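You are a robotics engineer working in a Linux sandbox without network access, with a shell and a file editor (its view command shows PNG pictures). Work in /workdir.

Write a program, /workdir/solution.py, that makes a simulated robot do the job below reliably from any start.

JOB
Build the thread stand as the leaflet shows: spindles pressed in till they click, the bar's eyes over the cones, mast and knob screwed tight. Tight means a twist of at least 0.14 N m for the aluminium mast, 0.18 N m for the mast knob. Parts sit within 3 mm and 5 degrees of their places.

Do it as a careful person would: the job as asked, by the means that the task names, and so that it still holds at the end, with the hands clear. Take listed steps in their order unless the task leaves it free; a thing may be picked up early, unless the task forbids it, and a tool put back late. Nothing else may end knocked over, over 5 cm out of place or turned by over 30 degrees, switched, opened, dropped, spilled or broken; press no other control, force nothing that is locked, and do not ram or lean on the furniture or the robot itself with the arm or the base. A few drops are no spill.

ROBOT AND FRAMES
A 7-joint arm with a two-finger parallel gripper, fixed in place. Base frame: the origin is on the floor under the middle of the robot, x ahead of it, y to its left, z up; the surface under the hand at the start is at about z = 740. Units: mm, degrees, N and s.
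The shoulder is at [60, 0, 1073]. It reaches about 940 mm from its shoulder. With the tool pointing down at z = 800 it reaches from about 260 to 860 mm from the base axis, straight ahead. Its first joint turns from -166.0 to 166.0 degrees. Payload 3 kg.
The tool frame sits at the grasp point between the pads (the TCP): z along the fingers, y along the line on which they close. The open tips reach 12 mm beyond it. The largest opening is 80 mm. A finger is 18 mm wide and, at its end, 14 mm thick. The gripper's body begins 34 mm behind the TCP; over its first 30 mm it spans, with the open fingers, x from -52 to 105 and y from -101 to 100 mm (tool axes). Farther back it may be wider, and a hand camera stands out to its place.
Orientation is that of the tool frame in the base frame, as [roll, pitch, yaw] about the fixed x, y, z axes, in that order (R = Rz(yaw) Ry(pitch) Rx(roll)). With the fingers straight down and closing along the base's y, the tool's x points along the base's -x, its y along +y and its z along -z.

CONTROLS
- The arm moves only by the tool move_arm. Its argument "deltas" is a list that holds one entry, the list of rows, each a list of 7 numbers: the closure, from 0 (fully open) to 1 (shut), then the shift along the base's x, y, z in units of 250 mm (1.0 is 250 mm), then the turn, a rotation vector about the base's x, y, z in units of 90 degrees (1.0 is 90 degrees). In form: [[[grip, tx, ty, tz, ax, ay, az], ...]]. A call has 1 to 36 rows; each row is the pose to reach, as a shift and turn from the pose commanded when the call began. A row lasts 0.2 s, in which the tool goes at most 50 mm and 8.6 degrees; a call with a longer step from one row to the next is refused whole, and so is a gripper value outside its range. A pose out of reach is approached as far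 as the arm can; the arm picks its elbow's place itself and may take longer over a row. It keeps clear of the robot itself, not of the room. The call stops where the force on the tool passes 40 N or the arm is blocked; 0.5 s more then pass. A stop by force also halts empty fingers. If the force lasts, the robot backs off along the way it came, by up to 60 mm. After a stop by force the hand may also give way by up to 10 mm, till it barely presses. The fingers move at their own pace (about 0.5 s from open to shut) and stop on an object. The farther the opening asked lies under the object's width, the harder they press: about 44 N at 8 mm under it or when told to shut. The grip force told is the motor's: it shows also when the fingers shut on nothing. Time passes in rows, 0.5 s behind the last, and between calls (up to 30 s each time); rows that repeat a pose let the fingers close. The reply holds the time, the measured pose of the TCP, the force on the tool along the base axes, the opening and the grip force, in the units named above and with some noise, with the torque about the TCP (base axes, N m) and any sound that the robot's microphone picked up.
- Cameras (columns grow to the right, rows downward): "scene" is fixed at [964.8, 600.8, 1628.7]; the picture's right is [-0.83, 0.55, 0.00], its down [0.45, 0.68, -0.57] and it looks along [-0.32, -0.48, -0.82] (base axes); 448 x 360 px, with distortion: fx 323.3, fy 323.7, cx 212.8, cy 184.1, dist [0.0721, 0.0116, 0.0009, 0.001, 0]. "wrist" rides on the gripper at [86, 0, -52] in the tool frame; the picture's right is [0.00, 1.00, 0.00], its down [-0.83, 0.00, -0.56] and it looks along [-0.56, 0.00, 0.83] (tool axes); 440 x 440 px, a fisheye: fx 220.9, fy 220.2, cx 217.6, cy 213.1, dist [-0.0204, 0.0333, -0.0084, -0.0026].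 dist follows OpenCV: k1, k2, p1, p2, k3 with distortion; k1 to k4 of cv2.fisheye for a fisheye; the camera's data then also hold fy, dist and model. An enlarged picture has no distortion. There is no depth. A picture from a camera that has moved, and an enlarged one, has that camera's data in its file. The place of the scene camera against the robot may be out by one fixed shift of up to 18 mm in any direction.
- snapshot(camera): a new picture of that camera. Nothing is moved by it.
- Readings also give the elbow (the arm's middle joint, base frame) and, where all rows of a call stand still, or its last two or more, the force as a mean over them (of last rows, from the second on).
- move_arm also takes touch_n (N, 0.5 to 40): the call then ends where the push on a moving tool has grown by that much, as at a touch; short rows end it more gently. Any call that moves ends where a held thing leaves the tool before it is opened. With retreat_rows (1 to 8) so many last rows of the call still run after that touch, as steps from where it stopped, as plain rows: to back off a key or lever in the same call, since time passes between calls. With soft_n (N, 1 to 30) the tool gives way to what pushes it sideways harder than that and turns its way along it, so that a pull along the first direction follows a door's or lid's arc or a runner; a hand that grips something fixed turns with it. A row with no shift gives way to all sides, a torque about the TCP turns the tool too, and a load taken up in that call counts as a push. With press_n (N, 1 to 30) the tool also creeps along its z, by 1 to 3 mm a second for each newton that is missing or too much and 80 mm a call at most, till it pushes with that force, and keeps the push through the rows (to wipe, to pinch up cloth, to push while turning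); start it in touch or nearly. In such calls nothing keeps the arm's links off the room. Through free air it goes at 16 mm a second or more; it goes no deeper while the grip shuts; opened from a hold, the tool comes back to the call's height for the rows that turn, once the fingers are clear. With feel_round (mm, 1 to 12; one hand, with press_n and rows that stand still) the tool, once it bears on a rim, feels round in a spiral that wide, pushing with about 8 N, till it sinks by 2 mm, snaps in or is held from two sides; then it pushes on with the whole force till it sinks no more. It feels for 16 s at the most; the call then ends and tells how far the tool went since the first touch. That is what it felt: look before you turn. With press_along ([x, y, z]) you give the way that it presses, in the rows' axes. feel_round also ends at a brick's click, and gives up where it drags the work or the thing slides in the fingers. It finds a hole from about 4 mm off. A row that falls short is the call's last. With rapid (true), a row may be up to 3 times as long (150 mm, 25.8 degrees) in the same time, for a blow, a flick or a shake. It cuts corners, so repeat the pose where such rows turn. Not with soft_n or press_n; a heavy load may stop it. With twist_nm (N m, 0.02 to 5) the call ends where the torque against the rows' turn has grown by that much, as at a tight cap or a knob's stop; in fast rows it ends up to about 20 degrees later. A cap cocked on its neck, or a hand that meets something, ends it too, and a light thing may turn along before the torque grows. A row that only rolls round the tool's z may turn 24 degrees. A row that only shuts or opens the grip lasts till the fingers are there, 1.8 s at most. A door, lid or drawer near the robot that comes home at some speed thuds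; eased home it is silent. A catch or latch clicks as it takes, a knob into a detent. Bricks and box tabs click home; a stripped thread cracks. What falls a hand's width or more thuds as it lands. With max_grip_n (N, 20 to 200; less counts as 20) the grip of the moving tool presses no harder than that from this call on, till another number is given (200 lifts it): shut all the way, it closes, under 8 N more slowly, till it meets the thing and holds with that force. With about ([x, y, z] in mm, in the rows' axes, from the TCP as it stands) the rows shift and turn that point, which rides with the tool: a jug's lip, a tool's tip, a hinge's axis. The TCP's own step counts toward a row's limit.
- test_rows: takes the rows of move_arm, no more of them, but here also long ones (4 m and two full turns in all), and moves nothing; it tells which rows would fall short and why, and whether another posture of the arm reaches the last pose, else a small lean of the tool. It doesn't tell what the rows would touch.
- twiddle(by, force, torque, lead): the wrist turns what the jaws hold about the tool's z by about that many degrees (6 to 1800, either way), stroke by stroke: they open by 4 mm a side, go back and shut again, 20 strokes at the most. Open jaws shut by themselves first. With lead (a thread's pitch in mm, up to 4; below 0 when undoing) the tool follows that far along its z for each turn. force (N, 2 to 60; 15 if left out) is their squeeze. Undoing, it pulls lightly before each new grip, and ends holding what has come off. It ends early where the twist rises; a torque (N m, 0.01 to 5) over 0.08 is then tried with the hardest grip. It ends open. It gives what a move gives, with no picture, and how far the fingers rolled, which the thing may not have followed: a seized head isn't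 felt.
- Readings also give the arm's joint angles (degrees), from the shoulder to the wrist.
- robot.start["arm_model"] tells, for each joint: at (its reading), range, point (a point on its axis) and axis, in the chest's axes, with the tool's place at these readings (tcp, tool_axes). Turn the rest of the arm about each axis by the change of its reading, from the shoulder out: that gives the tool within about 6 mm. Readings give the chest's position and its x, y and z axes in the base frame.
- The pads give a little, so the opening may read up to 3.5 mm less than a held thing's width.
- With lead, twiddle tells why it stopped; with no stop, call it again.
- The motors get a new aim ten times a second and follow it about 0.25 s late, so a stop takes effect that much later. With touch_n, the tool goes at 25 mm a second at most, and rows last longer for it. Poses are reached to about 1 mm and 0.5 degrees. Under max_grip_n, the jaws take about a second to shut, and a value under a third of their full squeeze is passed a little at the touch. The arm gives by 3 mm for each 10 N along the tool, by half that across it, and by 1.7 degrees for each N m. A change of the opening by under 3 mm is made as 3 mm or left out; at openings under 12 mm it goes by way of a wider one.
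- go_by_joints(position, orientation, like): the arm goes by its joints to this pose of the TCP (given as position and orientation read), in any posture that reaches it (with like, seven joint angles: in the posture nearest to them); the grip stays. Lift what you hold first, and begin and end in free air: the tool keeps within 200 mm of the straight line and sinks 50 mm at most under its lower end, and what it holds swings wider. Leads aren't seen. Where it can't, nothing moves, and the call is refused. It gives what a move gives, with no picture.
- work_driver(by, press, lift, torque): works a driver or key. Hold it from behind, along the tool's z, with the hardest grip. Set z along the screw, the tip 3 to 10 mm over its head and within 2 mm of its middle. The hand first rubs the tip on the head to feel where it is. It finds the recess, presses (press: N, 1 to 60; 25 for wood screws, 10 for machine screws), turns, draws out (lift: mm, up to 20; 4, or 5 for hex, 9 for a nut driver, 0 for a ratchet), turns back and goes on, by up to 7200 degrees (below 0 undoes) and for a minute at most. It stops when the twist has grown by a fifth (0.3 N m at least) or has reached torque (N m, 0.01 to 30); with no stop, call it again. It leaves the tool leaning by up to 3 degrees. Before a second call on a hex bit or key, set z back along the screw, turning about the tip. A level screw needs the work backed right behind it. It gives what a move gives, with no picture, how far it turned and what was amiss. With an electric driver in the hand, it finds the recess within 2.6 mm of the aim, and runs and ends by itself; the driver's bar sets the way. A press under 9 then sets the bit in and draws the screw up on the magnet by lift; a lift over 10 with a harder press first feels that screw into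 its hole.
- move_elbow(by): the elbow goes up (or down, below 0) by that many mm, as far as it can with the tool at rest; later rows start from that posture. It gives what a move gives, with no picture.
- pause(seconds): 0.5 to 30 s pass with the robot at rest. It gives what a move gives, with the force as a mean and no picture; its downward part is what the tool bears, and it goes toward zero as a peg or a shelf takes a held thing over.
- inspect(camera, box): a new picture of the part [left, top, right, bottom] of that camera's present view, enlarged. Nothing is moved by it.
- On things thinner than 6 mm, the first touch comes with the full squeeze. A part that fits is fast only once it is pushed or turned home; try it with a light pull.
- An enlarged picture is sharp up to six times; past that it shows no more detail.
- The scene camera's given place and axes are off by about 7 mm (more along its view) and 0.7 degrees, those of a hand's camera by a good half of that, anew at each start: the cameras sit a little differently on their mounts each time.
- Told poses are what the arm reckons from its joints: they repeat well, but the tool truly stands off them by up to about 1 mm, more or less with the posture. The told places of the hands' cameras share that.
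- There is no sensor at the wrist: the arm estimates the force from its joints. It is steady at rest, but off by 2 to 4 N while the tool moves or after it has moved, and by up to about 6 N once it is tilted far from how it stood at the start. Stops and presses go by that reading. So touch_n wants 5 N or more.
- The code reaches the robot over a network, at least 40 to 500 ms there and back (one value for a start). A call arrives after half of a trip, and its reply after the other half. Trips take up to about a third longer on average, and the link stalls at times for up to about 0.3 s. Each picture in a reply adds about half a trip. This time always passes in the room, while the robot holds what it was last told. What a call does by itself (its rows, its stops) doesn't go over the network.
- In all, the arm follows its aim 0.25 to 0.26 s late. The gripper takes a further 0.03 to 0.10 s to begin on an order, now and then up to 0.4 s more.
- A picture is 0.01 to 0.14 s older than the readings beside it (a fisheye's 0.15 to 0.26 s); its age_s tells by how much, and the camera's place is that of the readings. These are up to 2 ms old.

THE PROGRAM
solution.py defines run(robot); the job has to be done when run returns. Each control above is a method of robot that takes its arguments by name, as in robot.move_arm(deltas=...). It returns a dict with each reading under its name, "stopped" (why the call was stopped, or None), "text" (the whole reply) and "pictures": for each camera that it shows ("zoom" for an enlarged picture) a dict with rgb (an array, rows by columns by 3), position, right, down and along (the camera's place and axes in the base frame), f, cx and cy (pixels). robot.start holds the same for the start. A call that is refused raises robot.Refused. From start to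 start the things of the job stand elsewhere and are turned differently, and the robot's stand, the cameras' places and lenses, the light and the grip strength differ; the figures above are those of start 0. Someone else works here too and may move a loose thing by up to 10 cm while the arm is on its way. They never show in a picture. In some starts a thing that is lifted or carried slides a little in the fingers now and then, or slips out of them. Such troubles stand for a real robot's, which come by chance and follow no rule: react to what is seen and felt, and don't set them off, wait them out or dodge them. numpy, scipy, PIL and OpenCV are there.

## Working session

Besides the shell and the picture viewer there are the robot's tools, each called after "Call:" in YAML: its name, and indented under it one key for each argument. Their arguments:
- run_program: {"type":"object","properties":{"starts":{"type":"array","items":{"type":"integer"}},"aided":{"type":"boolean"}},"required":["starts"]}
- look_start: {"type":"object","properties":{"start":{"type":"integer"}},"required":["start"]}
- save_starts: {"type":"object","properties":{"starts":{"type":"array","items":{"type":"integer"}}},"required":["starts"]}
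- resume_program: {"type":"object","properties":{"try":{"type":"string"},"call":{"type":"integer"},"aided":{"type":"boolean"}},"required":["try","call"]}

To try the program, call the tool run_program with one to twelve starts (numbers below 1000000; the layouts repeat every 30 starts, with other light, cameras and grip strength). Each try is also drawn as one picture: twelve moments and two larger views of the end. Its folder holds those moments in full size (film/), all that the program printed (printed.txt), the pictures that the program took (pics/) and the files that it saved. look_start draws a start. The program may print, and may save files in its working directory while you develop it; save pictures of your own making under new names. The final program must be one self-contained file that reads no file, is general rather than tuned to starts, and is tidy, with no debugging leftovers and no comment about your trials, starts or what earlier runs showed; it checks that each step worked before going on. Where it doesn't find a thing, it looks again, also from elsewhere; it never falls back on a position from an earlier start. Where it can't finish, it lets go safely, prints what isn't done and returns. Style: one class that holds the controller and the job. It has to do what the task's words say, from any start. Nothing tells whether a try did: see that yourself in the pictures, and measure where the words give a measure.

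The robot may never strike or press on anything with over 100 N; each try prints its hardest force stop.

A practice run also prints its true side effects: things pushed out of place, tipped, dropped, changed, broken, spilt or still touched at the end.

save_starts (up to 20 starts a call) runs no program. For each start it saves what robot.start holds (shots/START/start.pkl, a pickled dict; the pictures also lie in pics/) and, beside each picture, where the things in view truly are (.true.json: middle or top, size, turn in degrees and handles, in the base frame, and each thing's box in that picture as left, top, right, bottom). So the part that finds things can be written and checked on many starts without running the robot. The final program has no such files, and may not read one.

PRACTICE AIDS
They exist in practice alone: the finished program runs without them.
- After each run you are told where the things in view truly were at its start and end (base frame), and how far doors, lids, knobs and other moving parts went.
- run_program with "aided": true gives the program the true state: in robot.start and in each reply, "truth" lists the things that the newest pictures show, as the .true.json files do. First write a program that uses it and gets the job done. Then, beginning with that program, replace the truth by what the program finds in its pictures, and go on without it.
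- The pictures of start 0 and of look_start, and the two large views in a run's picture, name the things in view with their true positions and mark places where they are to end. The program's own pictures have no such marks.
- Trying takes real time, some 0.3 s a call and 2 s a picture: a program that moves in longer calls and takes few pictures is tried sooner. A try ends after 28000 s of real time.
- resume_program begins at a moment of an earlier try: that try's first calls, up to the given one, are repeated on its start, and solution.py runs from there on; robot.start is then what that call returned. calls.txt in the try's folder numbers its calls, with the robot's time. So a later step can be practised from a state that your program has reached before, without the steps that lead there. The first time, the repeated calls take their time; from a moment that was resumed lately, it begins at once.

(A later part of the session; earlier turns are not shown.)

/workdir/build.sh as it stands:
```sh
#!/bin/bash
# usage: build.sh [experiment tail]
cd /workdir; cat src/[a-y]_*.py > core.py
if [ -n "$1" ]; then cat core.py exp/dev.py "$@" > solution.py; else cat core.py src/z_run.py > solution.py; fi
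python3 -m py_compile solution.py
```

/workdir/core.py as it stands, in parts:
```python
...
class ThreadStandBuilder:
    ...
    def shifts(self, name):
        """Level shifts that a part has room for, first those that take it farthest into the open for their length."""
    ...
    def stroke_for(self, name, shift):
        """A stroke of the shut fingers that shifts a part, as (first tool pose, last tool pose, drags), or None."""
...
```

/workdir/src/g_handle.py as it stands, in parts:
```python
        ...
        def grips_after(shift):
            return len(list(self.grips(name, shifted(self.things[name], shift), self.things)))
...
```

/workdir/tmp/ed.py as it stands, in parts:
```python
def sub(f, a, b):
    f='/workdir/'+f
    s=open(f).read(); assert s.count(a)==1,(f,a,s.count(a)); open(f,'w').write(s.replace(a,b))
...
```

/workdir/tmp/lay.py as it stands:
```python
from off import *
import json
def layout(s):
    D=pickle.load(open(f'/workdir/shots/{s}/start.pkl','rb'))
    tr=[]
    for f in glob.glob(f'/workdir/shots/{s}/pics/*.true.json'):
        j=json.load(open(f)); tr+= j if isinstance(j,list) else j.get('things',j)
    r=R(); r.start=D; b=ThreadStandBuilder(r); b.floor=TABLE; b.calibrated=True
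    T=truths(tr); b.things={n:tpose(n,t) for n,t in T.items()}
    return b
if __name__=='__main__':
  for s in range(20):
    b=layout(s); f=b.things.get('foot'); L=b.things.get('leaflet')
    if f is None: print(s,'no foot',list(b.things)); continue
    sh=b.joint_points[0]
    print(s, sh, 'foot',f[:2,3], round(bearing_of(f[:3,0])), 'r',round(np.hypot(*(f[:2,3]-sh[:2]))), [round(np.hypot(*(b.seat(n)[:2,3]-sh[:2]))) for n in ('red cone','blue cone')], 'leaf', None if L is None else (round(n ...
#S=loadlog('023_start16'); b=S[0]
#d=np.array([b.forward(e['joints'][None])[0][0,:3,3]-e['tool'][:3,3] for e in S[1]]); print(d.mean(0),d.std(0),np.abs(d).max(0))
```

```bash
cd /workdir; cat src/g_handle.py
```

```text
    # ------------------------------------------------------------------ handling parts

    def rise(self, height):
        self.follow(self.line(self.aim, shifted(self.aim, height * UP), step=15.0))

    def comes_loose(self):
        """Lifts the gripped part out of where it is. If it is fast or bears something else, lets go of it."""
        start, name = self.aim, self.held
        on_stand = np.hypot(*(self.things[name] - self.seat(name))[:2, 3]) < 12
        height = 2 * HOVER + on_stand * HANDLING[kind_of(name)].entry
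        stopped = self.slide(shifted(start, height * UP), step=5.0, touch_n=12)
        if not self.holding():
            raise Setback(f'the {name} has slipped out')
        if stopped:
            self.slide(start, step=2.0, touch_n=12)
            self.let_go()
        return not stopped

    def pick_up(self, name, tool, in_hand, views):
        self.take(name, tool, in_hand, views)
        if not self.comes_loose():
            raise Setback(f'the {name} does not come loose')

    def holding(self):
        return self.held is not None and self.opening > 4

    def take(self, name, tool, in_hand, views=()):
        """Comes straight down on a part and grips it. With the views it was measured in, it looks once more."""
        self.set_opening(self.opening_for(name, in_hand))
        self.travel(shifted(tool, 2 * HOVER * UP))
        self.lift_elbow()
        if views:
            planned, before = tool, self.things[name]
            seen = self.refine(name, [*views, self.picture_of(name)])
            tool = self.things[name] @ np.linalg.inv(before) @ tool
            if not seen or not near(planned, tool, 4, 10):
                raise Setback(f'the {name} has been moved')
        self.slide(shifted(tool, 1.6 * HOVER * UP))
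        self.slide(tool, step=5.0, touch_n=10)
        if not near(self.tool, tool, 2.5, 2):
            raise Setback(f'the fingers met something at the {name}')
        self.set_opening(0)
        if not -7 < self.opening - self.width_in(name, in_hand) < 4:
            raise Setback(f'the {name} is not in the fingers')
        miss = (np.linalg.inv(self.tool) @ tool)[:3, 3]
        self.held, self.in_hand = name, shifted(in_hand, miss * (1, 0, 1))
        self.picked, self.misses = Pick(self.in_hand, -self.tool[2, :3]), 0

    def let_go(self, height=2 * HOVER):
        name, self.held = self.held, None
        self.set_opening(self.opening_for(name, self.in_hand))
        self.rise(height)

    def held_pose(self, name, looks, swings):
        """Where a part shows in the hand, and its score. It may have slid along the pads or turned between them."""
        tool, pads, views = self.tool, pose((0, 0, 3)), [views[-1] for views in looks]

        def fitted(in_hand, slack, reach):
            return np.linalg.inv(tool) @ self.fit(name, tool @ in_hand, views, slack, tool @ pads, reach)

        def merits(in_hands, blur):
            support, length = self.held_support(name, in_hands, looks, blur)
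            return support @ FLANK_WEIGHT / outline, 0.5 * support[:, 1] / (length[:, 1] + 0.05)
        roll = 10.0 if abs(self.picked.in_hand[2, 1]) > 0.05 else 0.2
        gripped = fitted(self.picked.in_hand, np.array([0, 0.8, 0, roll, 0, 0]), 2.0)
        downs = unit(np.array([-tool[2, :3], self.picked.down]) * (1, 0, 1))
        downs = downs[:1 + (angle_between(*downs) > 20)]
        down, slides, swings = (grid.ravel() for grid in np.meshgrid(range(len(downs)), SLIDES, swings))
        poses = self.nudged(name, gripped, np.c_[slides[:, None] * downs[down], np.outer(swings, (0, 1, 0))], pads)
        doubt = 0.005 * np.log1p(np.abs(slides)) + 0.01 * np.log1p(np.abs(swings)) + 0.04 * (swings != 0)
        outline = (self.held_support(name, poses[swings == 0], looks, 0.7)[1] @ FLANK_WEIGHT).max()
        merit = np.concatenate([sum(merits(some, 0.7)) for some in np.array_split(poses, 9)]) - doubt
        bests = list({np.argmax(merit - (np.abs(swings) > limit)) for limit in (0, 5, 20, 90)})
        fits = np.array([fitted(poses[best], HELD_SLACK, 1.5) for best in bests])
        scores, flanks = merits(fits, 0.5)
        best = np.argmax(scores + flanks - doubt[bests])
        return fits[best], scores[best] - doubt[bests[best]]

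    def look_at_load(self):
        if not self.holding():
            raise Setback(f'the {self.held} has slipped out')
        views = [self.close_up(self.tool[:3, 3], 80)]
        if np.ptp(self.bounds(kind_of(self.held)), axis=0).max() > 60:
            views.append(self.close_up(apply(self.things[self.held], [(0, 0, 10)])[0], 220 if self.held == 'bar' else 90))
        return views

    def likely_swings(self):
        """How the held part may have turned between the pads, as sets of angles to try one after the other.

        One that hangs in balance and has touched nothing is expected to slide at most. The mast's shaft lies fast
        in the pads' groove.
        """
        in_hand, down = self.picked
        if self.held == 'mast' and abs(in_hand[0, 2]) > 0.9:
            return [[0.0]]
        lever = np.cross(apply(in_hand, [self.middle(self.held)])[0] - (0, 0, 3), down)[1]
        steady = abs(lever) < 8 and angle_between(-self.tool[2, :3], down) < 20 and not self.misses
        return [[0.0], SWINGS] if steady else [SWINGS]

    def check_hold(self):
        """Looks at the held part. What seems to be a shift is looked at again from higher up, before another background."""
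        name, looks, trials = self.held, [[view] for view in self.look_at_load()], self.likely_swings()
        in_hand, score = self.held_pose(name, looks, trials[0])
        if score > SEEN_IN_HAND and near(in_hand, self.in_hand, 1.3, 2):
            return
        self.rise(HOVER)
        looks = [views + [view] for views, view in zip(looks, self.look_at_load())]
        for swings in trials:
            in_hand, score = self.held_pose(name, looks, swings)
            if score > SEEN_IN_HAND:
                if not near(in_hand, self.in_hand, 1.3, 2):
                    self.in_hand = in_hand
                return

    def foot_in_place(self):
        """Sees whether the foot stands where it did, if enough of it shows from here."""
        view, before = self.close_up(self.centre('foot'), 230), self.things['foot']
        shown = self.edge_matches('foot', before, view, 1.0)
        if not shown or len(shown[0]) < 0.3 * len(flat_look('foot')[0]):
            return True
        return self.refine('foot', [view]) and near(self.things['foot'], before, 2, 1.5)

    def bring(self, name):
        """Carries the held part over its seat. Gives the tool's pose for taking it down there."""
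        handling, located = HANDLING[kind_of(name)], False
        for _ in range(5):
            best = self.seat_tool(name, self.in_hand, self.around())
            if best is None:
                self.put_aside()
                raise Setback(f'the {name} needs another grip')
            on_foot = np.linalg.inv(self.things['foot']) @ best[1] @ self.in_hand
            self.travel(shifted(best[1], (handling.entry - handling.low + HOVER) * UP))
            self.lift_elbow()
            if not located and not self.foot_in_place():
                located = bool(self.locate('foot'))
                continue
            self.check_hold()
            goal = self.things['foot'] @ on_foot @ np.linalg.inv(self.in_hand)
            if near(goal, best[1], 4, 4):
                return goal
        raise Setback(f'the {name} does not keep still in the hand')

    def clicked(self):
        return 'snap' in self.heard or 'click' in self.heard

    def lower(self, name, goal):
        """Takes the held part down into its fit. After two misses it also tries round about."""
        spindle, handling = kind_of(name) == 'spindle', HANDLING[kind_of(name)]
        depth = handling.entry - handling.low
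        asides = [np.zeros(3), *ring(0, 0, 0, handling.play, 6)[:, :3], *ring(0, 0, 0, 1.9 * handling.play, 9)[:, :3]]

        def height():
            return self.tool[2, 3] - goal[2, 3] + handling.low
        for aside in asides if self.misses > 1 else asides[:1]:
            above = shifted(goal, aside + (depth + 6) * UP)
            self.follow(self.line(self.aim, above, step=15.0))
            self.slide(shifted(goal, aside - 4 * UP), step=2.0 if depth < 20 else 3.5, touch_n=10)
            beside = (spindle or name in THREADS) and height() < handling.low - 2.5
            if spindle and self.holding() and handling.inside < height() < handling.entry + (-1 if aside.any() else 5):
                self.call('move_arm', deltas=[[[self.closure] + [0.0] * 6] * 4], press_n=14, feel_round=4,
                          press_along=[0, 0, -1])
            if not self.holding():
                raise Setback(f'the {name} has slipped out')
            if height() < handling.inside and not beside or spindle and self.clicked():
                return
            self.rise(max(0, above[2, 3] - self.aim[2, 3]))
            if beside:
                break
        self.misses += 1
        raise Setback(f'the {name} does not go into its place')

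    def grip_in_line(self, name, lean):
        """Has a part that stands in its fit in the fingers, with the tool within `lean` degrees of its axis."""
        if self.held:
            if angle_between(self.tool[:3, 2], -UP) < lean and np.hypot(*(self.tool - self.seat(name))[:2, 3]) < 1.2 * lean:
                return
            self.let_go()
        self.things[name] = shifted(self.seat(name), (self.things[name] - self.seat(name))[2, 3] * UP)
        straight = [(merit, in_hand) for merit, in_hand in self.holds(name) if angle_between(in_hand[:3, 2], -UP) < lean]
        for _, tool, in_hand in self.grips(name, self.things[name], self.things, straight):
            return self.take(name, tool, in_hand)
        raise Setback(f'the {name} cannot be taken from above')

    def push_down(self):
        """Pushes down in short steps till a click, a firm force or a slip, and eases off again."""
        lowest = self.tool[2, 3] - 5
        for _ in range(10):
            if not self.clicked() and self.tool[2, 3] > lowest and self.reading['force'][2] < 30:
                self.slide(shifted(self.aim, -3 * UP), step=1.5, touch_n=20)
        self.slide(self.tool)

    def press_home(self, name):
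        """Presses a spindle that stands in its socket in till it clicks; if it slips in the grip, with the fingertips.

        Without a click, a pull tells whether it is fast.
        """
        if not self.clicked():
            self.grip_in_line(name, 15.0)
            self.push_down()
        self.let_go()
        if self.clicked():
            return
        self.set_opening(0)
        top = apply(self.seat(name), [2 * self.middle(name)])[0]
        self.slide(pose(top - 12 * self.aim[:3, 2], self.aim[:3, :3]), step=2.0, touch_n=8)
        self.push_down()
        self.rise(HOVER)
        if not self.clicked():
            self.grip_in_line(name, 15.0)
            if self.comes_loose():
                self.misses += 1
                raise Setback(f'the {name} has not clicked')

    def roll(self, angle):
        """Turns the tool about its z. Tells whether a high twist has stopped it."""
        return 'torque' in (self.slide(self.aim @ pose(axes=yawed(angle)), twist_nm=MOST_TWIST) or '')

    def last_turn(self, name):
        """Turns a thread's head on in short strokes till it has twice borne a firm twist. Gives the lesser of the two.

        The wrist's reading drifts while the arm moves, so the twist is read as what goes when the fingers open.
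        """
        self.roll(min(0.0, 30 - self.joints[6]))
        twists = [0.0, 0.0]
        for _ in range(12):
            if sorted(twists)[-2] > FIRM_TWIST:
                break
            self.set_opening(0)
            stopped, loaded = self.roll(6.0), np.array(self.reading['wrist_torque'])
            self.set_opening(self.opening_for(name, self.in_hand))
            twists.append(MOST_TWIST if stopped else (self.reading['wrist_torque'] - loaded) @ self.tool[:3, 2])
        return sorted(twists)[-2]

    def twiddle(self, name, by):
        """Turns a part on along its thread with a light grip. Tells whether the twist rose."""
        self.held, thread = None, THREADS[name]
        return bool(self.call('twiddle', by=by, force=20, torque=thread.tight + 0.07, lead=thread.pitch)['stopped'])

    def screw_near(self, name):
        """Runs a part down its thread, but leaves most of the last turn."""
        self.grip_in_line(name, 2.5)
        seat, thread = self.seat(name), THREADS[name]
        turns = min((self.things[name] - seat)[2, 3], thread.length) / thread.pitch - 0.7
        for _ in range(3 if turns > 0.5 else 0):
            if self.twiddle(name, 360 * turns / 3):
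                break
        self.held, self.things[name] = None, shifted(seat, UP)
        self.set_opening(self.opening_for(name, self.in_hand))
        self.rise(2 * HOVER)

    def screw_tight(self, name):
        """Runs a part down to the end of its thread, then tightens it."""
        self.grip_in_line(name, 2.5)
        lowest, enough, twist = self.tool[2, 3] - THREADS[name].length - 3, THREADS[name].tight + 0.03, 0.0
        for count in range(6):
            if twist < enough and self.tool[2, 3] > lowest:
                twist = self.last_turn(name) if self.twiddle(name, 1800) or count > 1 else 0.0
        self.rise(2 * HOVER)
        if twist < enough:
            raise Setback(f'the {name} has not come tight')

    def swing_bar(self, angle):
        """Takes the bar by an end and turns it about the mast. Tells whether it could."""
        seat = self.seat('bar')
        arc = seat @ pose(axes=yawed(np.linspace(0, angle, 2 + int(abs(angle) / 3)))) @ np.linalg.inv(seat)
        others = {name: where for name, where in self.things.items() if name != 'bar'}
        ends = [(merit, in_hand) for merit, in_hand in self.holds('bar') if abs(in_hand[0, 3]) > 30]
        for _, tool, in_hand in self.grips('bar', self.things['bar'], self.things, ends):
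            joints, room = self.postures(arc @ tool)
            if (room.min() > 5 and np.ptp(joints[:, 6]) < 180
                    and self.clearance(arc @ tool, joints, self.opening_for('bar', in_hand), things=others).min() > 1):
                self.take('bar', tool, in_hand)
                self.run_rows(arc[1:] @ self.aim, touch_n=10)
                self.let_go()
                return True
        return False

    def put_aside(self):
        """Puts the held part down at a free place, from where it can be taken and seated."""
        parking = self.parking(self.held, [self.in_hand])
        if parking is None:
            raise Setback(f'there is no place for the {self.held}')
        self.put_down(parking[1])

    def put_down(self, tool):
        name, where = self.held, tool @ self.in_hand
        self.travel(shifted(tool, HOVER * UP))
        self.check_hold()
        tool = where @ np.linalg.inv(self.in_hand)
        self.follow(self.line(self.aim, shifted(tool, 12 * UP), step=15.0))
        self.slide(shifted(tool, -3 * UP), step=2.0, touch_n=8)
        self.let_go()
        self.things[name] = self.settled(name, self.things[name])

    def set_aside(self, name, views):
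        """Moves a part to a better place, if it can be picked up. Tells whether it did."""
        grips = self.best_grips(name, self.things[name])
        parking = grips and self.parking(name, [in_hand for _, _, in_hand in grips])
        if parking:
            self.pick_up(name, *grips[parking[0]][1:], views)
            self.put_down(parking[1])
        return bool(parking)

    def shove(self, name):
        """Moves a part with the fingertips, if possible to where it has more grips; a bar on its edge tips over.

        Tells whether it could.
        """
        def grips_after(shift):
            return len(list(self.grips(name, shifted(self.things[name], shift), self.things)))
        now, first = grips_after(0), None
        for shift in self.shifts(name):
            stroke = self.stroke_for(name, shift)
            if stroke:
                first = first or (shift, stroke)
                if grips_after(shift) > now + 1:
                    first = shift, stroke
                    break
        if not first:
            return False
        shift, (start, end, drags) = first
        self.set_opening(0)
        self.travel(shifted(start, 2 * HOVER * UP))
        self.lift_elbow()
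        if drags:
            self.slide(shifted(start, 12 * UP), step=8.0, touch_n=8)
            self.slide(shifted(start, -4 * UP), step=1.0, touch_n=5)
            self.slide(shifted(self.aim, shift), step=4.0, press_n=7, press_along=[0, 0, -1])
        elif not self.slide(start, step=5.0, touch_n=8):
            self.slide(end, step=4.0, touch_n=8)
            self.slide(between(self.aim, start, 0.15), step=4.0)
        self.things[name] = shifted(self.things[name], shift)
        self.rise(2 * HOVER)
        return True

    def in_the_way(self, name):
        """A loose part that keeps the hand from this one, or None."""
        def apart(other):
            return np.linalg.norm(self.centre(other) - self.centre(name))

        def grips_without(gone):
            return len(list(self.grips(name, self.things[name], {key: self.things[key] for key in self.things.keys() - gone})))
        others = [other for other in SEATS if other in self.things and other not in (name, *self.built) and apart(other) < 220]
        others.sort(key=lambda other: (kind_of(other) in ('spindle', 'mast'), apart(other)))
        now = grips_without(())
        for gone in itertools.chain(itertools.combinations(others, 1), itertools.combinations(others, 2)):
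            if grips_without(gone) > now:
                return gone[0]
        return None

    def choose_grip(self, name, views):
        """A grip that will seat the part at its turn, and the views in which it was last measured.

        Where there is none, the part is moved first, or else what is in the way.
        """
        for _ in range(5):
            things = self.world_at(name)
            grip = self.direct_grip(name, self.things[name], things)
            if grip:
                return *grip[1:], views
            if not any(self.seat_tool(name, in_hand, things) for _, in_hand in self.holds(name)):
                raise Setback(f'the place of the {name} is out of reach')
            if not self.set_aside(name, views):
                other = self.in_the_way(name)
                if not (other and self.set_aside(other, self.locate(other)) or self.shove(name)):
                    break
            views = self.locate(name)
        raise Setback(f'the {name} cannot be gripped')
```

```bash
cd /workdir; cat src/h_job.py src/z_run.py
```

```text
    # ------------------------------------------------------------------ the job

    def off_seat(self, name):
        """Looks at a part on the stand. Gives its distance from its seat, its lean, and for the bar how far it is askew."""
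        built, self.built = self.built, [other for other in self.built if other != name]
        self.things[name] = self.seat(name)
        try:
            if not self.measure(name):
                raise Setback(f'the {name} is not seen in its place')
        finally:
            self.built = built
        miss = np.linalg.inv(self.seat(name)) @ self.things[name]
        return (np.linalg.norm(apply(miss, [self.middle(name)]) - self.middle(name)), angle_between(miss[:3, 2], UP),
                ((bearing_of(miss[:3, 0]) + 90) % 180 - 90) * (name == 'bar'))

    def sits(self, name):
        distance, lean, askew = self.off_seat(name)
        return distance < 2.8 and lean < 3.5 and abs(askew) < 4.5

    def straighten_bar(self):
        """Sets the bar's eyes over the cones. Once the knob is tight, the bar can no longer be turned."""
        for limit in (1.3, 1.7, 2.1, 2.5):
            askew = self.off_seat('bar')[2]
            if abs(askew) < limit or not self.swing_bar(-askew) and abs(askew) < 3.5:
                return
        raise Setback('the bar stays askew')

    def entered(self, name):
        """Whether a part that has to be pressed or screwed home already stands in its fit."""
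        miss = np.linalg.inv(self.seat(name)) @ self.things[name]
        return (np.hypot(*miss[:2, 3]) < 6 and angle_between(miss[:3, 2], UP) < 10
                and -4 < miss[2, 3] < HANDLING[kind_of(name)].entry and (name in THREADS or 'spindle' in name))

    def mount(self, name):
        """One step of the leaflet."""
        kind, self.heard = kind_of(name), ''
        if self.held != name:
            if self.held:
                self.put_aside()
            views = self.locate(name)
            if not self.entered(name):
                self.pick_up(name, *self.choose_grip(name, views))
        elif self.misses == 2:
            self.locate('foot')
        if self.held:
            self.lower(name, self.bring(name))
        if kind == 'spindle':
            return self.press_home(name)
        if name == 'knob':
            self.screw_near(name)
            self.straighten_bar()
        if name in THREADS:
            self.screw_tight(name)
        else:
            self.let_go(HANDLING[kind].entry - HANDLING[kind].low + HOVER)
        if not self.sits(name):
            raise Setback(f'the {name} does not sit in its place')

    def prepare(self):
        self.survey()
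        self.calibrate()

    def make_ready(self, name):
        """Moves a part now if the half-built stand would leave no way to take it to its seat."""
        if self.held:
            self.put_aside()
        if name in self.things and not self.direct_grip(name, self.things[name], self.world_at(name)):
            self.choose_grip(name, self.locate(name))

    def recover(self):
        """Gets the hand free after a setback. A part that is still held stays in it."""
        if self.held and not self.holding():
            del self.things[self.held]
            self.held = None
        if not self.held and self.opening < 60:
            self.set_opening(self.opening + 10)
        if self.clearance(self.tool[None], load=self.load_points())[0] < 15 and self.floor == TABLE:
            self.slide(shifted(self.aim, 2 * HOVER * UP), step=5.0, touch_n=20)

    def attempt(self, step, *arguments, tries=6):
        """Runs a step, and again after each setback. Tells whether it worked."""
        for _ in range(tries):
            try:
                step(*arguments)
                return True
            except (Setback, self.robot.Refused) as setback:
                print(f'Setback: {setback}.')
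                self.recover()
        return False

    def finish(self):
        """Sees that the bar has stayed straight, and takes the hand clear."""
        if self.held:
            self.put_aside()
        if 'bar' in self.built and not self.sits('bar'):
            self.built.remove('bar')
        self.overview(bearing_of(self.centre('foot')))

    def run(self):
        if self.attempt(self.prepare):
            for name in SEATS:
                self.attempt(self.make_ready, name, tries=2)
            for name in SEATS:
                if not self.attempt(self.mount, name):
                    break
                self.built.append(name)
                self.move_built()
            self.attempt(self.finish, tries=2)
        left = [name for name in SEATS if name not in self.built]
        print('Not done: ' + ', '.join(left) + '.' if left else 'The thread stand is built.')


def run(robot):
    ThreadStandBuilder(robot).run()
```

```bash
cd /workdir; sed -n 283,293p src/a_head.py; sed -n 1,62p src/b_motion.py; cat exp/job.py exp/dev.py exp/drop.py exp/res.py exp/x.py
```

```text
def bearing_of(vector):
    return np.degrees(np.arctan2(vector[..., 1], vector[..., 0]))


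def kind_of(name):
    return name.split()[-1]


class Setback(Exception):
    """A step did not work as planned; it may be tried again."""


class ThreadStandBuilder:

    def __init__(self, robot):
        self.robot = robot
        self.reading = robot.start
        self.aim = self.tool
        self.heard = ''
        model = robot.start['arm_model']
        chest = pose(robot.start['chest position'], np.array(robot.start['chest axes']).T)
        self.joint_zero = np.array(model['at'], float)
        self.joint_range = np.array(model['range'], float)
        self.joint_points = apply(chest, model['point'])
        self.joint_axes = unit(np.array(model['axis']) @ chest[:3, :3].T)
        self.tool_zero = chest @ pose(model['tcp'], Rotation.from_matrix(np.array(model['tool_axes']).T).as_matrix())
        self.hand_skin = skin(HAND_BOXES, HAND_ROUNDS)
        self.finger_skin = skin(FINGER_BOXES, gap=6.0)
        self.closure = float(np.clip(1 - robot.start['gripper_width'] / 80, 0, 1))
        self.camera_error = np.zeros(6)
        self.floor = TABLE + LEAFLET_TOP
        self.overviews = []
        self.first_overviews = []
        self.ruled_out = []
        self.calibrated = False
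        self.looks = {}
        self.things = {}
        self.held = None
        self.in_hand = None
        self.picked = None
        self.misses = 0
        self.built = []
        self.lenses = {camera: self.view_of(picture, camera == 'wrist')
                       for camera, picture in robot.start['pictures'].items()}

    # ------------------------------------------------------------------ readings

    def call(self, control, **arguments):
        reply = getattr(self.robot, control)(**arguments)
        if 'position' in reply:
            self.reading = reply
        self.heard += ' '.join(line for line in reply['text'].splitlines() if line.startswith('heard'))
        if self.held:
            self.things[self.held] = self.tool @ self.in_hand
        if control == 'twiddle':
            self.closure = float(np.clip(1 - self.opening / 80, 0, 1))
        if control == 'twiddle' or reply.get('stopped') or 'press_n' in arguments:
            self.aim = self.tool
        return reply

    @property
    def tool(self):
        axes = Rotation.from_euler('xyz', self.reading['orientation'], degrees=True).as_matrix()
        return pose(self.reading['position'], axes)

    @property
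    def joints(self):
        return np.array(self.reading['joint angles'], float)

    @property
    def bent_joints(self):
        """The joints to plan from: a fully stretched elbow would not show which way it bends."""


class Job(Dev):
    true = {}
    raw = []
    saved = []
    def call(self, control, **a):
        r = super().call(control, **a)
        if 'truth' in r and r.get('pictures'):
            self.raw = r['truth']
        if 'position' not in r and self.verbose:
            print(f'  #{self.n} {control}')
        return r
    def err(self, name):
        if name not in self.things: return 'unknown'
        c = self.centre(name); k = kind_of(name)
        cands = [t for t in self.raw if kind_of(NAMES.get(t['name'], '?')) == k and (k != 'cone' or NAMES[t['name']] == name)]
        s = f'at {c} tilt {angle_between(self.things[name][:3, 2], UP):.1f} yaw {bearing_of(self.things[name][:3, 0]):.1f}'
        if not cands: return s
        t = min(cands, key=lambda t: np.linalg.norm(c - t['centre']))
        return s + f" err {c - t['centre']} true yaw {t['yaw']}"
    def say(self, *a):
        print(f"[{self.reading['clock']:.0f}s cpu {time.process_time():.0f}]", *a)
    def refine(self, name, views):
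        ok = super().refine(name, views)
        self.say('refine', name, ok, [round(float(self.score(name, self.things[name][None], [v])[0]), 2) for v in views], self.err(name))
        self.keep('refine', name, views)
        return ok
    def keep(self, what, name, views):
        self.saved.append(dict(what=what, name=name, n=self.n, things=dict(self.things), error=self.camera_error.copy(), truth=self.raw, held=self.held, in_hand=self.in_hand, tool=self.tool, joints=self.joints, built=list(self.built), picked=self.picked and tuple(self.picked), misses=self.misses,
                               views=[{k: (v if k != 'maps' else {}) for k, v in view.items()} for view in views]))
    def close_up(self, *a, **k):
        self.last = super().close_up(*a, **k)
        self.recent = self.recent[-3:] + [self.last]
        return self.last
    recent = []
    def check_hold(self):
        before = self.in_hand.copy(); self.recent = []
        try:
            super().check_hold()
        finally:
            d = self.in_hand @ np.linalg.inv(before)
            self.things[self.held] = self.tool @ self.in_hand
            self.say('check_hold', self.held, 'shift', d[:3, 3], 'turn', turn_vector(d[:3, :3]), 'score', round(float(self.score(self.held, self.things[self.held][None], [self.last], 0.3)[0]), 2), self.err(self.held))
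            self.keep('hold', self.held, self.recent); self.saved[-1]['before'] = before; self.recent = []
    def held_pose(self, name, views, swings):
        where, sc = super().held_pose(name, views, swings)
        a = where @ np.linalg.inv(self.picked.in_hand)
        print('       seen %.2f' % sc, len(views[0]), len(swings), a[:3, 3], turn_vector(a[:3, :3]))
        return where, sc
    def search(self, name, views):
        where, sc = super().search(name, views)
        self.say('search', name, round(float(sc), 2), None if where is None else (apply(where, [self.middle(name)])[0], where[:3, 2]))
        return where, sc
    def survey(self):
        super().survey()
        for n in self.things: self.say('survey', n, self.err(n) if n not in ('leaflet',) else self.things[n][:3, 3])
        self.keep('survey', None, self.overviews)
    def calibrate(self):
        super().calibrate()
        self.say('calibrated', self.camera_error, self.err('foot'))
        self.keep('calibrated', None, [])
    def take(self, name, tool, in_hand, views=()):
        g = np.linalg.inv(in_hand)
        self.say('take', name, 'point', g[:3, 3], 'tilt', round(float(angle_between(g[:3, 2], -UP)), 1), 'tool', tool[:3, 3], 'lean', self.split(tool))
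        super().take(name, tool, in_hand, views)
    def mount(self, name):
        self.say('MOUNT', name)
        super().mount(name)
    def make_ready(self, name):
        self.say('make_ready', name)
        super().make_ready(name)
    def lower(self, name, goal):
        self.say('lower', name, goal[:3, 3], self.split(goal), 'foot', self.err('foot'))
        super().lower(name, goal)
    def off_seat(self, name):
        r = super().off_seat(name)
        self.say('off_seat', name, r)
        return r
    def last_turn(self, name):
        r = super().last_turn(name)
        self.say('last_turn', name, r)
        return r
    def put_down(self, tool):
        self.say('put_down', self.held, (tool @ self.in_hand)[:3, 3])
        super().put_down(tool)


def logged(job, *a):
    import contextlib
    with open('full.txt', 'w', buffering=1) as f, contextlib.redirect_stdout(f):
        try:
            job.run(*a)
        except Exception:
            import traceback; traceback.print_exc(file=f)
        finally:
            import resource; job.say('END', resource.getrusage(0).ru_maxrss // 1024, 'MB')
            pickle.dump(dict(saved=job.saved, start={k: v for k, v in job.robot.start.items()}), open('log.pkl', 'wb'))
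    lines = [l.strip()[:70] for l in open('full.txt') if l.startswith(('Setback', 'Not done', 'The thread', 'Traceback', 'RESULT')) or 'Error' in l]
    out = []
    for l in lines:
        if 'left the tool' in l or 'stopped on the way: stopped in row' in l: l = 'stop on way' + l[42:]
        if l not in out[-3:] and 'injected' not in l: out.append(l)
    print(' | '.join(out).replace('Setback: ', '')[-900:])


def run(robot):
    logged(Job(robot))


import pickle, time
from PIL import Image
np.set_printoptions(precision=2, suppress=True, linewidth=170)
class Dev(ThreadStandBuilder):
    verbose = True
    n = 0
    def call(self, control, **a):
        r = super().call(control, **a)
        self.n += 1
        if self.verbose and 'position' in r:
            known = ('clock', 'position', 'orientation', 'force', 'wrist_torque', 'gripper_width', 'finger_force', 'joint angles', 'elbow', 'chest', 'mean force', 'joints allow')
            extra = [l for l in r['text'].splitlines() if not l.startswith(known)]
            print(f"  #{self.n} {control} { {k: v for k, v in a.items() if k != 'deltas'} or ''} p{r['position']} d{np.round(np.array(r['position']) - self.aim[:3, 3] - (250 * np.array(a['deltas'][0][-1][1:4]) if 'deltas' in a and not r['stopped'] and 'press_n' not in a else 0), 1)} F{r.get('mean force', r['force'])} T{r['wrist_torque']} w{r['gripper_width']} g{r['finger_force']} q{np.round(r['joint angles']).astype(int)}", *extra)
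        return r
    def truth(self):
        return self.call('snapshot', camera='scene')['truth']
    def shot(self, name, P=None, size=100, camera='wrist'):
        if P is None:
            pic = self.call('snapshot', camera=camera)['pictures'][camera]
        else:
            c = self.robot.start['pictures'][camera]
            if camera == 'wrist':
                l = (np.array(P) - self.tool[:3, 3]) @ self.tool[:3, :3] - CAMERA_AT
                v = np.array([l[1], l @ [-0.8265, 0, -0.5629], l @ CAMERA_ALONG]); r = np.hypot(v[0], v[1]) + 1e-9
                uv = v[:2] / r * np.arctan2(r, v[2])
            else:
                l = np.array(P) - c['position']; v = np.array([l @ c['right'], l @ c['down'], l @ c['along']]); uv = v[:2] / v[2]
            u = uv * c['f'] + (c['cx'], c['cy']); h = size / 2 / np.linalg.norm(v) * c['f']
            H, W = c['rgb'].shape[:2]
            pic = self.call('inspect', camera=camera, box=[int(max(0, u[0] - h)), int(max(0, u[1] - h)), int(min(W, u[0] + h)), int(min(H, u[1] + h))])['pictures']['zoom']
        d = dict(pic); d['tool'] = self.tool; d['w'] = self.opening
        pickle.dump(d, open(name + '.pkl', 'wb')); Image.fromarray(pic['rgb']).save(name + '.png')
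NAMES={'oblong iron foot':'foot','red thread cone':'red cone','blue thread cone':'blue cone','thread guide bar':'bar','aluminium mast':'mast','mast knob':'knob','thread stand leaflet':'leaflet','mast board':'rack','cone board':'tray','wooden spindle':'spindle','cone holder':'holder'}
def truth_poses(tr):
    out={}
    for t in tr:
        n=NAMES.get(t['name'])
        if not n: continue
        R=yawed(float(t['yaw'])); c=np.array(t['centre']); h=t['size'][2]
        if n in('spindle','holder'):
            if any(k.endswith(n) and np.linalg.norm(apply(v,[[0,0,h/2]])[0]-c)<8 for k,v in out.items()): continue
            n=('second ' if 'first '+n in out else 'first ')+n
        out[n]=pose(c-R@[0,96.5 if n=='leaflet' else 0,h/2],R)
    return out


class Dropper(Job):
    """Lets each part fall once on its way to the seat."""
    due = False
    def __init__(self, robot, parts=SEATS):
        super().__init__(robot)
        self.to_drop = set(parts); self.rng = np.random.default_rng()
    def bring(self, name):
        self.due = name in self.to_drop; self.to_drop.discard(name)
        return super().bring(name)
    def follow(self, rows):
        if not (self.due and self.held and len(rows) > 3):
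            return super().follow(rows)
        self.due = False
        k = int(self.rng.integers(1, len(rows) - 1))
        if k > 12: self.run_rows(rows[:k - 10], max_grip_n=200)
        chunk = rows[k - 10 if k > 12 else 0:k + 2]
        cl = np.full(len(chunk), 1.0); cl[-2:] = max(0, 1 - (self.opening + 30) / 80)
        d = np.c_[cl, (chunk - self.aim)[:, :3, 3] / 250, turn_vector(chunk[:, :3, :3] @ self.aim[:3, :3].T) / 90]
        self.call('move_arm', deltas=[d.tolist()]); self.aim = chunk[-1]
        self.set_opening(0); self.call('pause', seconds=3)
        k = kind_of(self.held)
        self.say('DROPPED', self.held, 'from', rows[len(rows) and min(len(rows) - 1, 0) or 0, :3, 3] * 0 + self.tool[:3, 3], [(t['centre'], t['yaw']) for t in self.truth() if kind_of(NAMES.get(t['name'], '?')) == k])
        raise Setback('injected')
    def run(self):
        needs = {'first holder': 'first spindle', 'second holder': 'second spindle', 'red cone': 'first holder', 'blue cone': 'second holder', 'bar': 'mast', 'knob': 'bar'}
        if self.attempt(self.prepare):
            for name in SEATS:
                self.attempt(self.make_ready, name, tries=2)
            for name in SEATS:
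                if name in needs and needs[name] not in self.built: continue
                if self.attempt(self.mount, name):
                    self.built.append(name); self.move_built()
                else:
                    print('RESULT failed', name)
                    if self.held: self.attempt(self.put_aside, tries=1)
            self.attempt(self.finish, tries=2)
        print('RESULT missing', [name for name in SEATS if name not in self.built])


def run(robot):
    logged(Dropper(robot))


def resumed(robot, run, n, cls=None):
    """A Job restored from a run's log as it was at its last record before call n."""
    import glob
    D = pickle.load(open(glob.glob(f'/workdir/runs/{run}*/log.pkl')[0], 'rb'))
    now = robot.start
    class Proxy:
        start = D['start']
        def __getattr__(self, k): return getattr(robot, k)
    b = (cls or Job)(Proxy())
    e = [e for e in D['saved'] if e['n'] <= n][-1]
    b.things = dict(e['things']); b.camera_error = e['error'].copy(); b.held = e['held']; b.in_hand = e['in_hand']; b.built = list(e['built'])
    b.picked = e.get('picked') and Pick(*e['picked']); b.misses = e.get('misses', 0)
    b.floor = TABLE; b.calibrated = True; b.n = n
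    surveys = [s['views'] for s in D['saved'] if s['what'] == 'survey' and s['n'] <= n]
    b.first_overviews, b.overviews = surveys[0], surveys[-1]
    b.reading = now; b.aim = b.tool
    b.closure = 1.0 if now['finger_force'] > 5 else float(np.clip(1 - now['gripper_width'] / 80, 0, 1))
    return b
def yaws(b):
    return {t['name'].split()[-1]: t['yaw'] for t in b.robot.snapshot(camera='scene')['truth'] if t['name'] in ('aluminium mast', 'mast knob', 'thread guide bar', 'oblong iron foot')}

def run(robot):
    b = resumed(robot, '042_start73', 402)
    def job():
        for name in ('bar',):
            if b.attempt(b.mount, name): b.built.append(name); b.move_built()
        print('RESULT', b.built[-1])
    b.run = job
    logged(b)
```

```bash
cd /workdir; ./build.sh; cd tmp; cat cov.py; cat covs.sh; cat fails.txt; cat norm.py; (timeout 560 python3 norm.py 2>&1 | tail -30)
```

```text
import os; os.environ['OMP_NUM_THREADS']='1'; os.environ['OPENBLAS_NUM_THREADS']='1'
from lay import *
class Fake(ThreadStandBuilder):
    def locate(self, name): return []
    def colour_share(self, views, places, colour, size):
        return 1.0*(np.abs((bearing_of(places)-bearing_of(self.centre('foot'))+180)%360-180)<45)
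    def pick_up(self, name, tool, in_hand, views): self.held,self.in_hand=name,in_hand; self.ops.append('pick '+name)
    def put_down(self, tool): self.things[self.held]=self.settled(self.held,tool@self.in_hand); self.held=None
    def set_opening(self,w): self.reading=dict(self.reading,gripper_width=w)
    def travel(self,g): pass
    def lift_elbow(self): pass
    def slide(self,*a,**k): pass
    def rise(self,h): pass
    def shove(self,name,*a):
        ok=super().shove(name,*a)
        if ok:
            self.ops.append('shove')
            w=self.things[name]
            if name=='bar' and w[2,2]<0.7:
                c=self.centre(name); self.things[name]=pose((c[0],c[1],c[2]-10),yawed(bearing_of(w[:3,0])))
        return ok
REST={'holder':[.5,.35,.15],'knob':[.5,.1,.4],'bar':[.8,.2],'cone':[.25,.73,.02],'spindle':[0,1],'mast':[0,1]}
NAMESQ=['first holder','second holder','knob','bar','red cone','blue cone','first spindle','second spindle','mast']
def case(i):
    rng=np.random.default_rng(i); s=i%20; name=NAMESQ[(i//20+i)%9]; kind=kind_of(name)
    b=layout(s); b.__class__=Fake; b.ops=[]
    if any(n not in b.things for n in ('foot','leaflet',name)): return None
    if 'rack' not in b.things and 'mast' in b.things: b.things['rack']=b.things['mast']@pose(-np.array(ON_RACK['mast'],float))
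    start=b.centre(name); b.things=b.world_at(name); b.built=list(itertools.takewhile(lambda o:o!=name,SEATS))
    for n in b.things:
        if kind_of(n) in('holder','knob','cone') and n not in b.built:
            c=b.centre(n); h=b.middle(n)[2]
            if kind_of(n)=='cone' and c[2]<780:
                ax=yawed(bearing_of(b.things[n][:3,0]))@turn([95.,0,0]); b.things[n]=pose(c-ax@b.middle(n),ax)
    k=rng.choice(len(REST[kind]),p=REST[kind]); tilt,h=RESTS[kind][k]
    body=b.skin_of(name); body=np.vstack([body,(body-b.middle(name))*(1,1,.3)+b.middle(name),(body-b.middle(name))*(.3,.3,1)+b.middle(name)]); others=[(n,w) for n,w in b.things.items() if n!=name]
    for _ in range(300):
        t=rng.uniform(.1,1); p=start*(1-t)+t*b.seat(name)[:3,3]+rng.normal(size=3)*rng.choice([25,50,90])
        ax=yawed(rng.uniform(0,360))@turn([float(tilt),0,0])
        for sup in (0,8,16):
            w=pose(np.r_[p[:2],TABLE+sup+h]-ax@b.middle(name),ax)
            if b.room_at(apply(w,body),others).min()>-1.2 and min(b.room_at(apply(v,b.skin_of(n)),[(name,w)]).min() for n,v in others if n!='leaflet')>-1.2 and (sup==0 or b.room_at(np.r_[p[:2],TABLE+sup-1][None],others)[0]<0): break
        else: continue
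        break
    else: return None
    b.things[name]=w; b.overviews=[]; b.aim=b.tool
    return b,name,s,tilt
def solve(b,name):
    for _ in range(2):
        try:
            b.choose_grip(name,[]); return 'ok'
        except Setback as e: msg=str(e)
    return msg
def one(i):
    c=case(i)
    if not c: return
    b,name,s,tilt=c; t0=time.process_time(); p=b.centre(name); L=apply(np.linalg.inv(b.things['leaflet']),[p])[0]; F=apply(np.linalg.inv(b.things['foot']),[p])[0]
    res=solve(b,name)
    print(i,s,name.replace(' ','_'),tilt,'OK' if res=='ok' else 'FAIL',f'r={np.hypot(p[0]-60,p[1]):.0f} leaf={L[:2].round()} foot={F[:2].round()} z={p[2]:.0f} {time.process_time()-t0:.0f}s',b.ops,flush=True)
if __name__=='__main__':
    from multiprocessing import Pool
    ids=eval(sys.argv[1])
    with Pool(2) as P: list(P.imap_unordered(one,ids))
sed -E 's/(first|second|red|blue)_//' $1 | awk '{k=$3" "$4; n[k]++; if($5=="FAIL")f[k]++} END{for(k in n)print k, f[k]+0"/"n[k]}' | sort
192,132,175,80,166,3,63,158,98,72,55,46,183,5,108,138,43,86,152,178,92,32,203,135,23,160,100,131,105,51,25,205,102,164,96,59,24,101,16,144,41,204,84,161,
import os; os.environ['OMP_NUM_THREADS']='1'; os.environ['OPENBLAS_NUM_THREADS']='1'
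from cov import *
def one(s):
    b=layout(s); b.__class__=Fake; b.ops=[]; b.overviews=[]; b.aim=b.tool
    if 'rack' not in b.things and 'mast' in b.things: b.things['rack']=b.things['mast']@pose(-np.array(ON_RACK['mast'],float))
    out=[]; t0=time.process_time()
    for name in SEATS:
        if name not in b.things: out.append(name+' ?'); continue
        try: b.make_ready(name)
        except Setback as e: out.append('READY:'+str(e))
    for name in SEATS:
        if name not in b.things: continue
        try:
            tool,ih,_=b.choose_grip(name,[])
            out.append(f"{name[:1]}{kind_of(name)[:1]}:{angle_between(ih[:3,2],-UP):.0f}/{np.linalg.inv(ih)[0,3]:.0f},{np.linalg.inv(ih)[2,3]:.0f}")
        except Setback as e: out.append('FAIL:'+str(e))
        b.built.append(name); b.move_built()
    print(s,f'{time.process_time()-t0:.0f}s',' '.join(out),b.ops,flush=True)
if __name__=='__main__':
    from multiprocessing import Pool
    with Pool(2) as P: list(P.imap(one,range(20)))
1 2s fs:0/0,85 ss:0/0,85 mm:0/0,168 fh:0/0,28 sh:0/0,28 rc:0/0,86 bc:0/0,86 bb:0/0,14 kk:0/0,15 []
0 3s fs:0/0,85 ss:0/0,85 mm:0/0,168 fh:0/0,28 sh:0/0,28 rc:0/0,86 bc:0/0,86 bb:6/24,13 kk:0/0,15 []
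2 5s fs:0/0,85 ss:0/0,85 mm:0/0,168 fh:24/0,28 sh:0/0,28 rc:0/0,86 bc:0/0,86 bb:0/24,14 kk:0/0,15 []
3 11s fs:0/0,85 ss:0/0,85 mm:0/0,168 fh:0/0,28 sh:0/0,28 rc:0/0,86 bc:24/-0,86 bb:8/0,15 kk:0/0,15 []
4 12s fs:0/0,85 ss:0/0,85 mm:0/0,168 fh:6/-0,28 sh:6/-0,28 rc:6/-0,86 bc:0/0,86 bb:0/0,14 kk:0/0,18 []
5 7s fs:0/0,85 ss:0/0,85 mm:0/0,168 fh:24/0,28 sh:0/0,28 rc:0/0,86 bc:0/0,86 bb:8/0,15 kk:0/0,15 []
7 4s fs:0/0,85 ss:0/0,85 mm:0/0,168 fh:0/0,28 sh:0/0,28 rc:0/0,86 bc:0/0,86 bb:0/0,14 kk:0/0,18 []
8 2s fs:0/0,85 ss:0/0,85 mm:0/0,168 fh:0/0,28 sh:0/0,28 rc:0/0,86 bc:0/0,86 bb:0/0,14 kk:0/0,15 []
9 2s fs:0/0,85 ss:0/0,85 mm:0/0,168 fh:0/0,28 sh:0/0,28 rc:0/0,86 bc:0/0,86 bb:0/0,14 kk:0/0,15 []
6 10s fs:0/0,85 ss:0/0,85 mm:6/-0,168 fh:0/0,28 sh:0/0,28 rc:0/0,86 bc:0/0,86 bb:14/68,15 kk:0/0,18 []
10 2s fs:0/0,85 ss:0/0,85 mm:0/0,168 fh:0/0,28 sh:0/0,28 rc:0/0,86 bc:0/0,86 bb:0/0,14 kk:0/0,15 []
11 4s fs:0/0,85 ss:0/0,85 mm:0/0,168 fh:0/0,28 sh:0/0,28 rc:0/0,86 bc:0/0,86 bb:0/0,14 kk:6/-0,17 []
12 5s fs:0/0,85 ss:0/0,85 mm:0/0,168 fh:0/0,28 sh:0/0,28 rc:0/0,86 bc:0/0,86 bb:0/0,14 kk:0/0,18 []
14 2s fs:0/0,85 ss:0/0,85 mm:0/0,168 fh:0/0,28 sh:0/0,28 rc:0/0,86 bc:0/0,86 bb:0/0,14 kk:0/0,15 []
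15 2s fs:0/0,85 ss:0/0,85 mm:0/0,168 fh:0/0,28 sh:0/0,28 rc:0/0,86 bc:0/0,86 bb:0/0,14 kk:0/0,15 []
13 8s fs:0/0,85 ss:0/0,85 mm:0/0,168 fh:0/0,28 sh:24/-0,28 rc:0/0,86 bc:12/0,86 bb:0/24,14 kk:0/0,15 []
17 3s fs:0/0,85 ss:0/0,85 mm:0/0,168 fh:0/0,28 sh:0/0,28 rc:0/0,86 bc:0/0,86 bb:6/-0,14 kk:0/0,15 []
18 2s fs:0/0,85 ss:0/0,85 mm:0/0,168 fh:0/0,28 sh:0/0,28 rc:0/0,86 bc:0/0,86 bb:0/0,14 kk:0/0,15 []
19 3s fs:0/0,85 ss:0/0,85 mm:0/0,168 fh:0/0,28 sh:0/0,28 rc:0/0,86 bc:0/0,86 bb:0/0,14 kk:0/0,15 []
16 15s fs:0/0,85 ss:0/0,85 mm:0/0,168 fh:0/0,28 sh:0/0,28 rc:0/0,86 bc:6/-0,86 bb:10/24,13 kk:0/0,15 []
```

```bash
cd /workdir/tmp; cat ed.py; python3 - <<'E'
from ed import sub
sub('g_handle.py','''        now, first = grips_after(0), None
        for shift in self.shifts(name):
            stroke = self.stroke_for(name, shift)
            if stroke:
                first = first or (shift, stroke)
                if grips_after(shift) > now + 1:
                    first = shift, stroke
                    break
        if not first:
            return False
        shift, (start, end, drags) = first
''','''        now, chosen = grips_after(0), None
        for shift in self.shifts(name):
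            ends = self.stroke_for(name, shift)
            helps = ends and grips_after(shift) > now + 1
            if helps or ends and not chosen:
                chosen = shift, *ends
            if helps:
                break
        if not chosen:
            return False
        shift, start, end, drags = chosen
''')
E
cd ..; ./build.sh; cd tmp; nohup python3 cov.py "[$(cat fails.txt)]" > cov2.txt 2>&1 &
sleep 1; cd /workdir; awk 'length>125{print FILENAME": "FNR": "length}' src/*.py
```

```text
def sub(f, a, b):
    f='/workdir/'+f
    s=open(f).read(); assert s.count(a)==1,(f,a,s.count(a)); open(f,'w').write(s.replace(a,b))
def method(f, name, text):
    """replace (or with text='' delete) a method"""
    import re
    f='/workdir/'+f
    s=open(f).read()
    m=re.search(r'(    @\w+\n)?    def %s\(.*?(?=\n\n    (?:@|def |# ---)|\n*\Z)'%name, s, re.S)
    assert m,(f,name)
    text=text.strip('\n')
    s=s[:m.start()]+text+s[m.end():] if text else s[:m.start()]+s[m.end()+2:]
    open(f,'w').write(s)
src/a_head.py: 107: 128
src/a_head.py: 241: 126
src/a_head.py: 242: 127
src/d_match.py: 62: 129
src/d_match.py: 186: 126
src/d_match.py: 322: 126
src/e_find.py: 135: 133
src/f_plan.py: 44: 133
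src/f_plan.py: 192: 128
src/g_handle.py: 343: 127
src/g_handle.py: 344: 127
Traceback (most recent call last):
  File "<stdin>", line 2, in <module>
  File "/workdir/tmp/ed.py", line 3, in sub
    s=open(f).read(); assert s.count(a)==1,(f,a,s.count(a)); open(f,'w').write(s.replace(a,b))
      ~~~~^^^
FileNotFoundError: [Errno 2] No such file or directory: '/workdir/g_handle.py'
```

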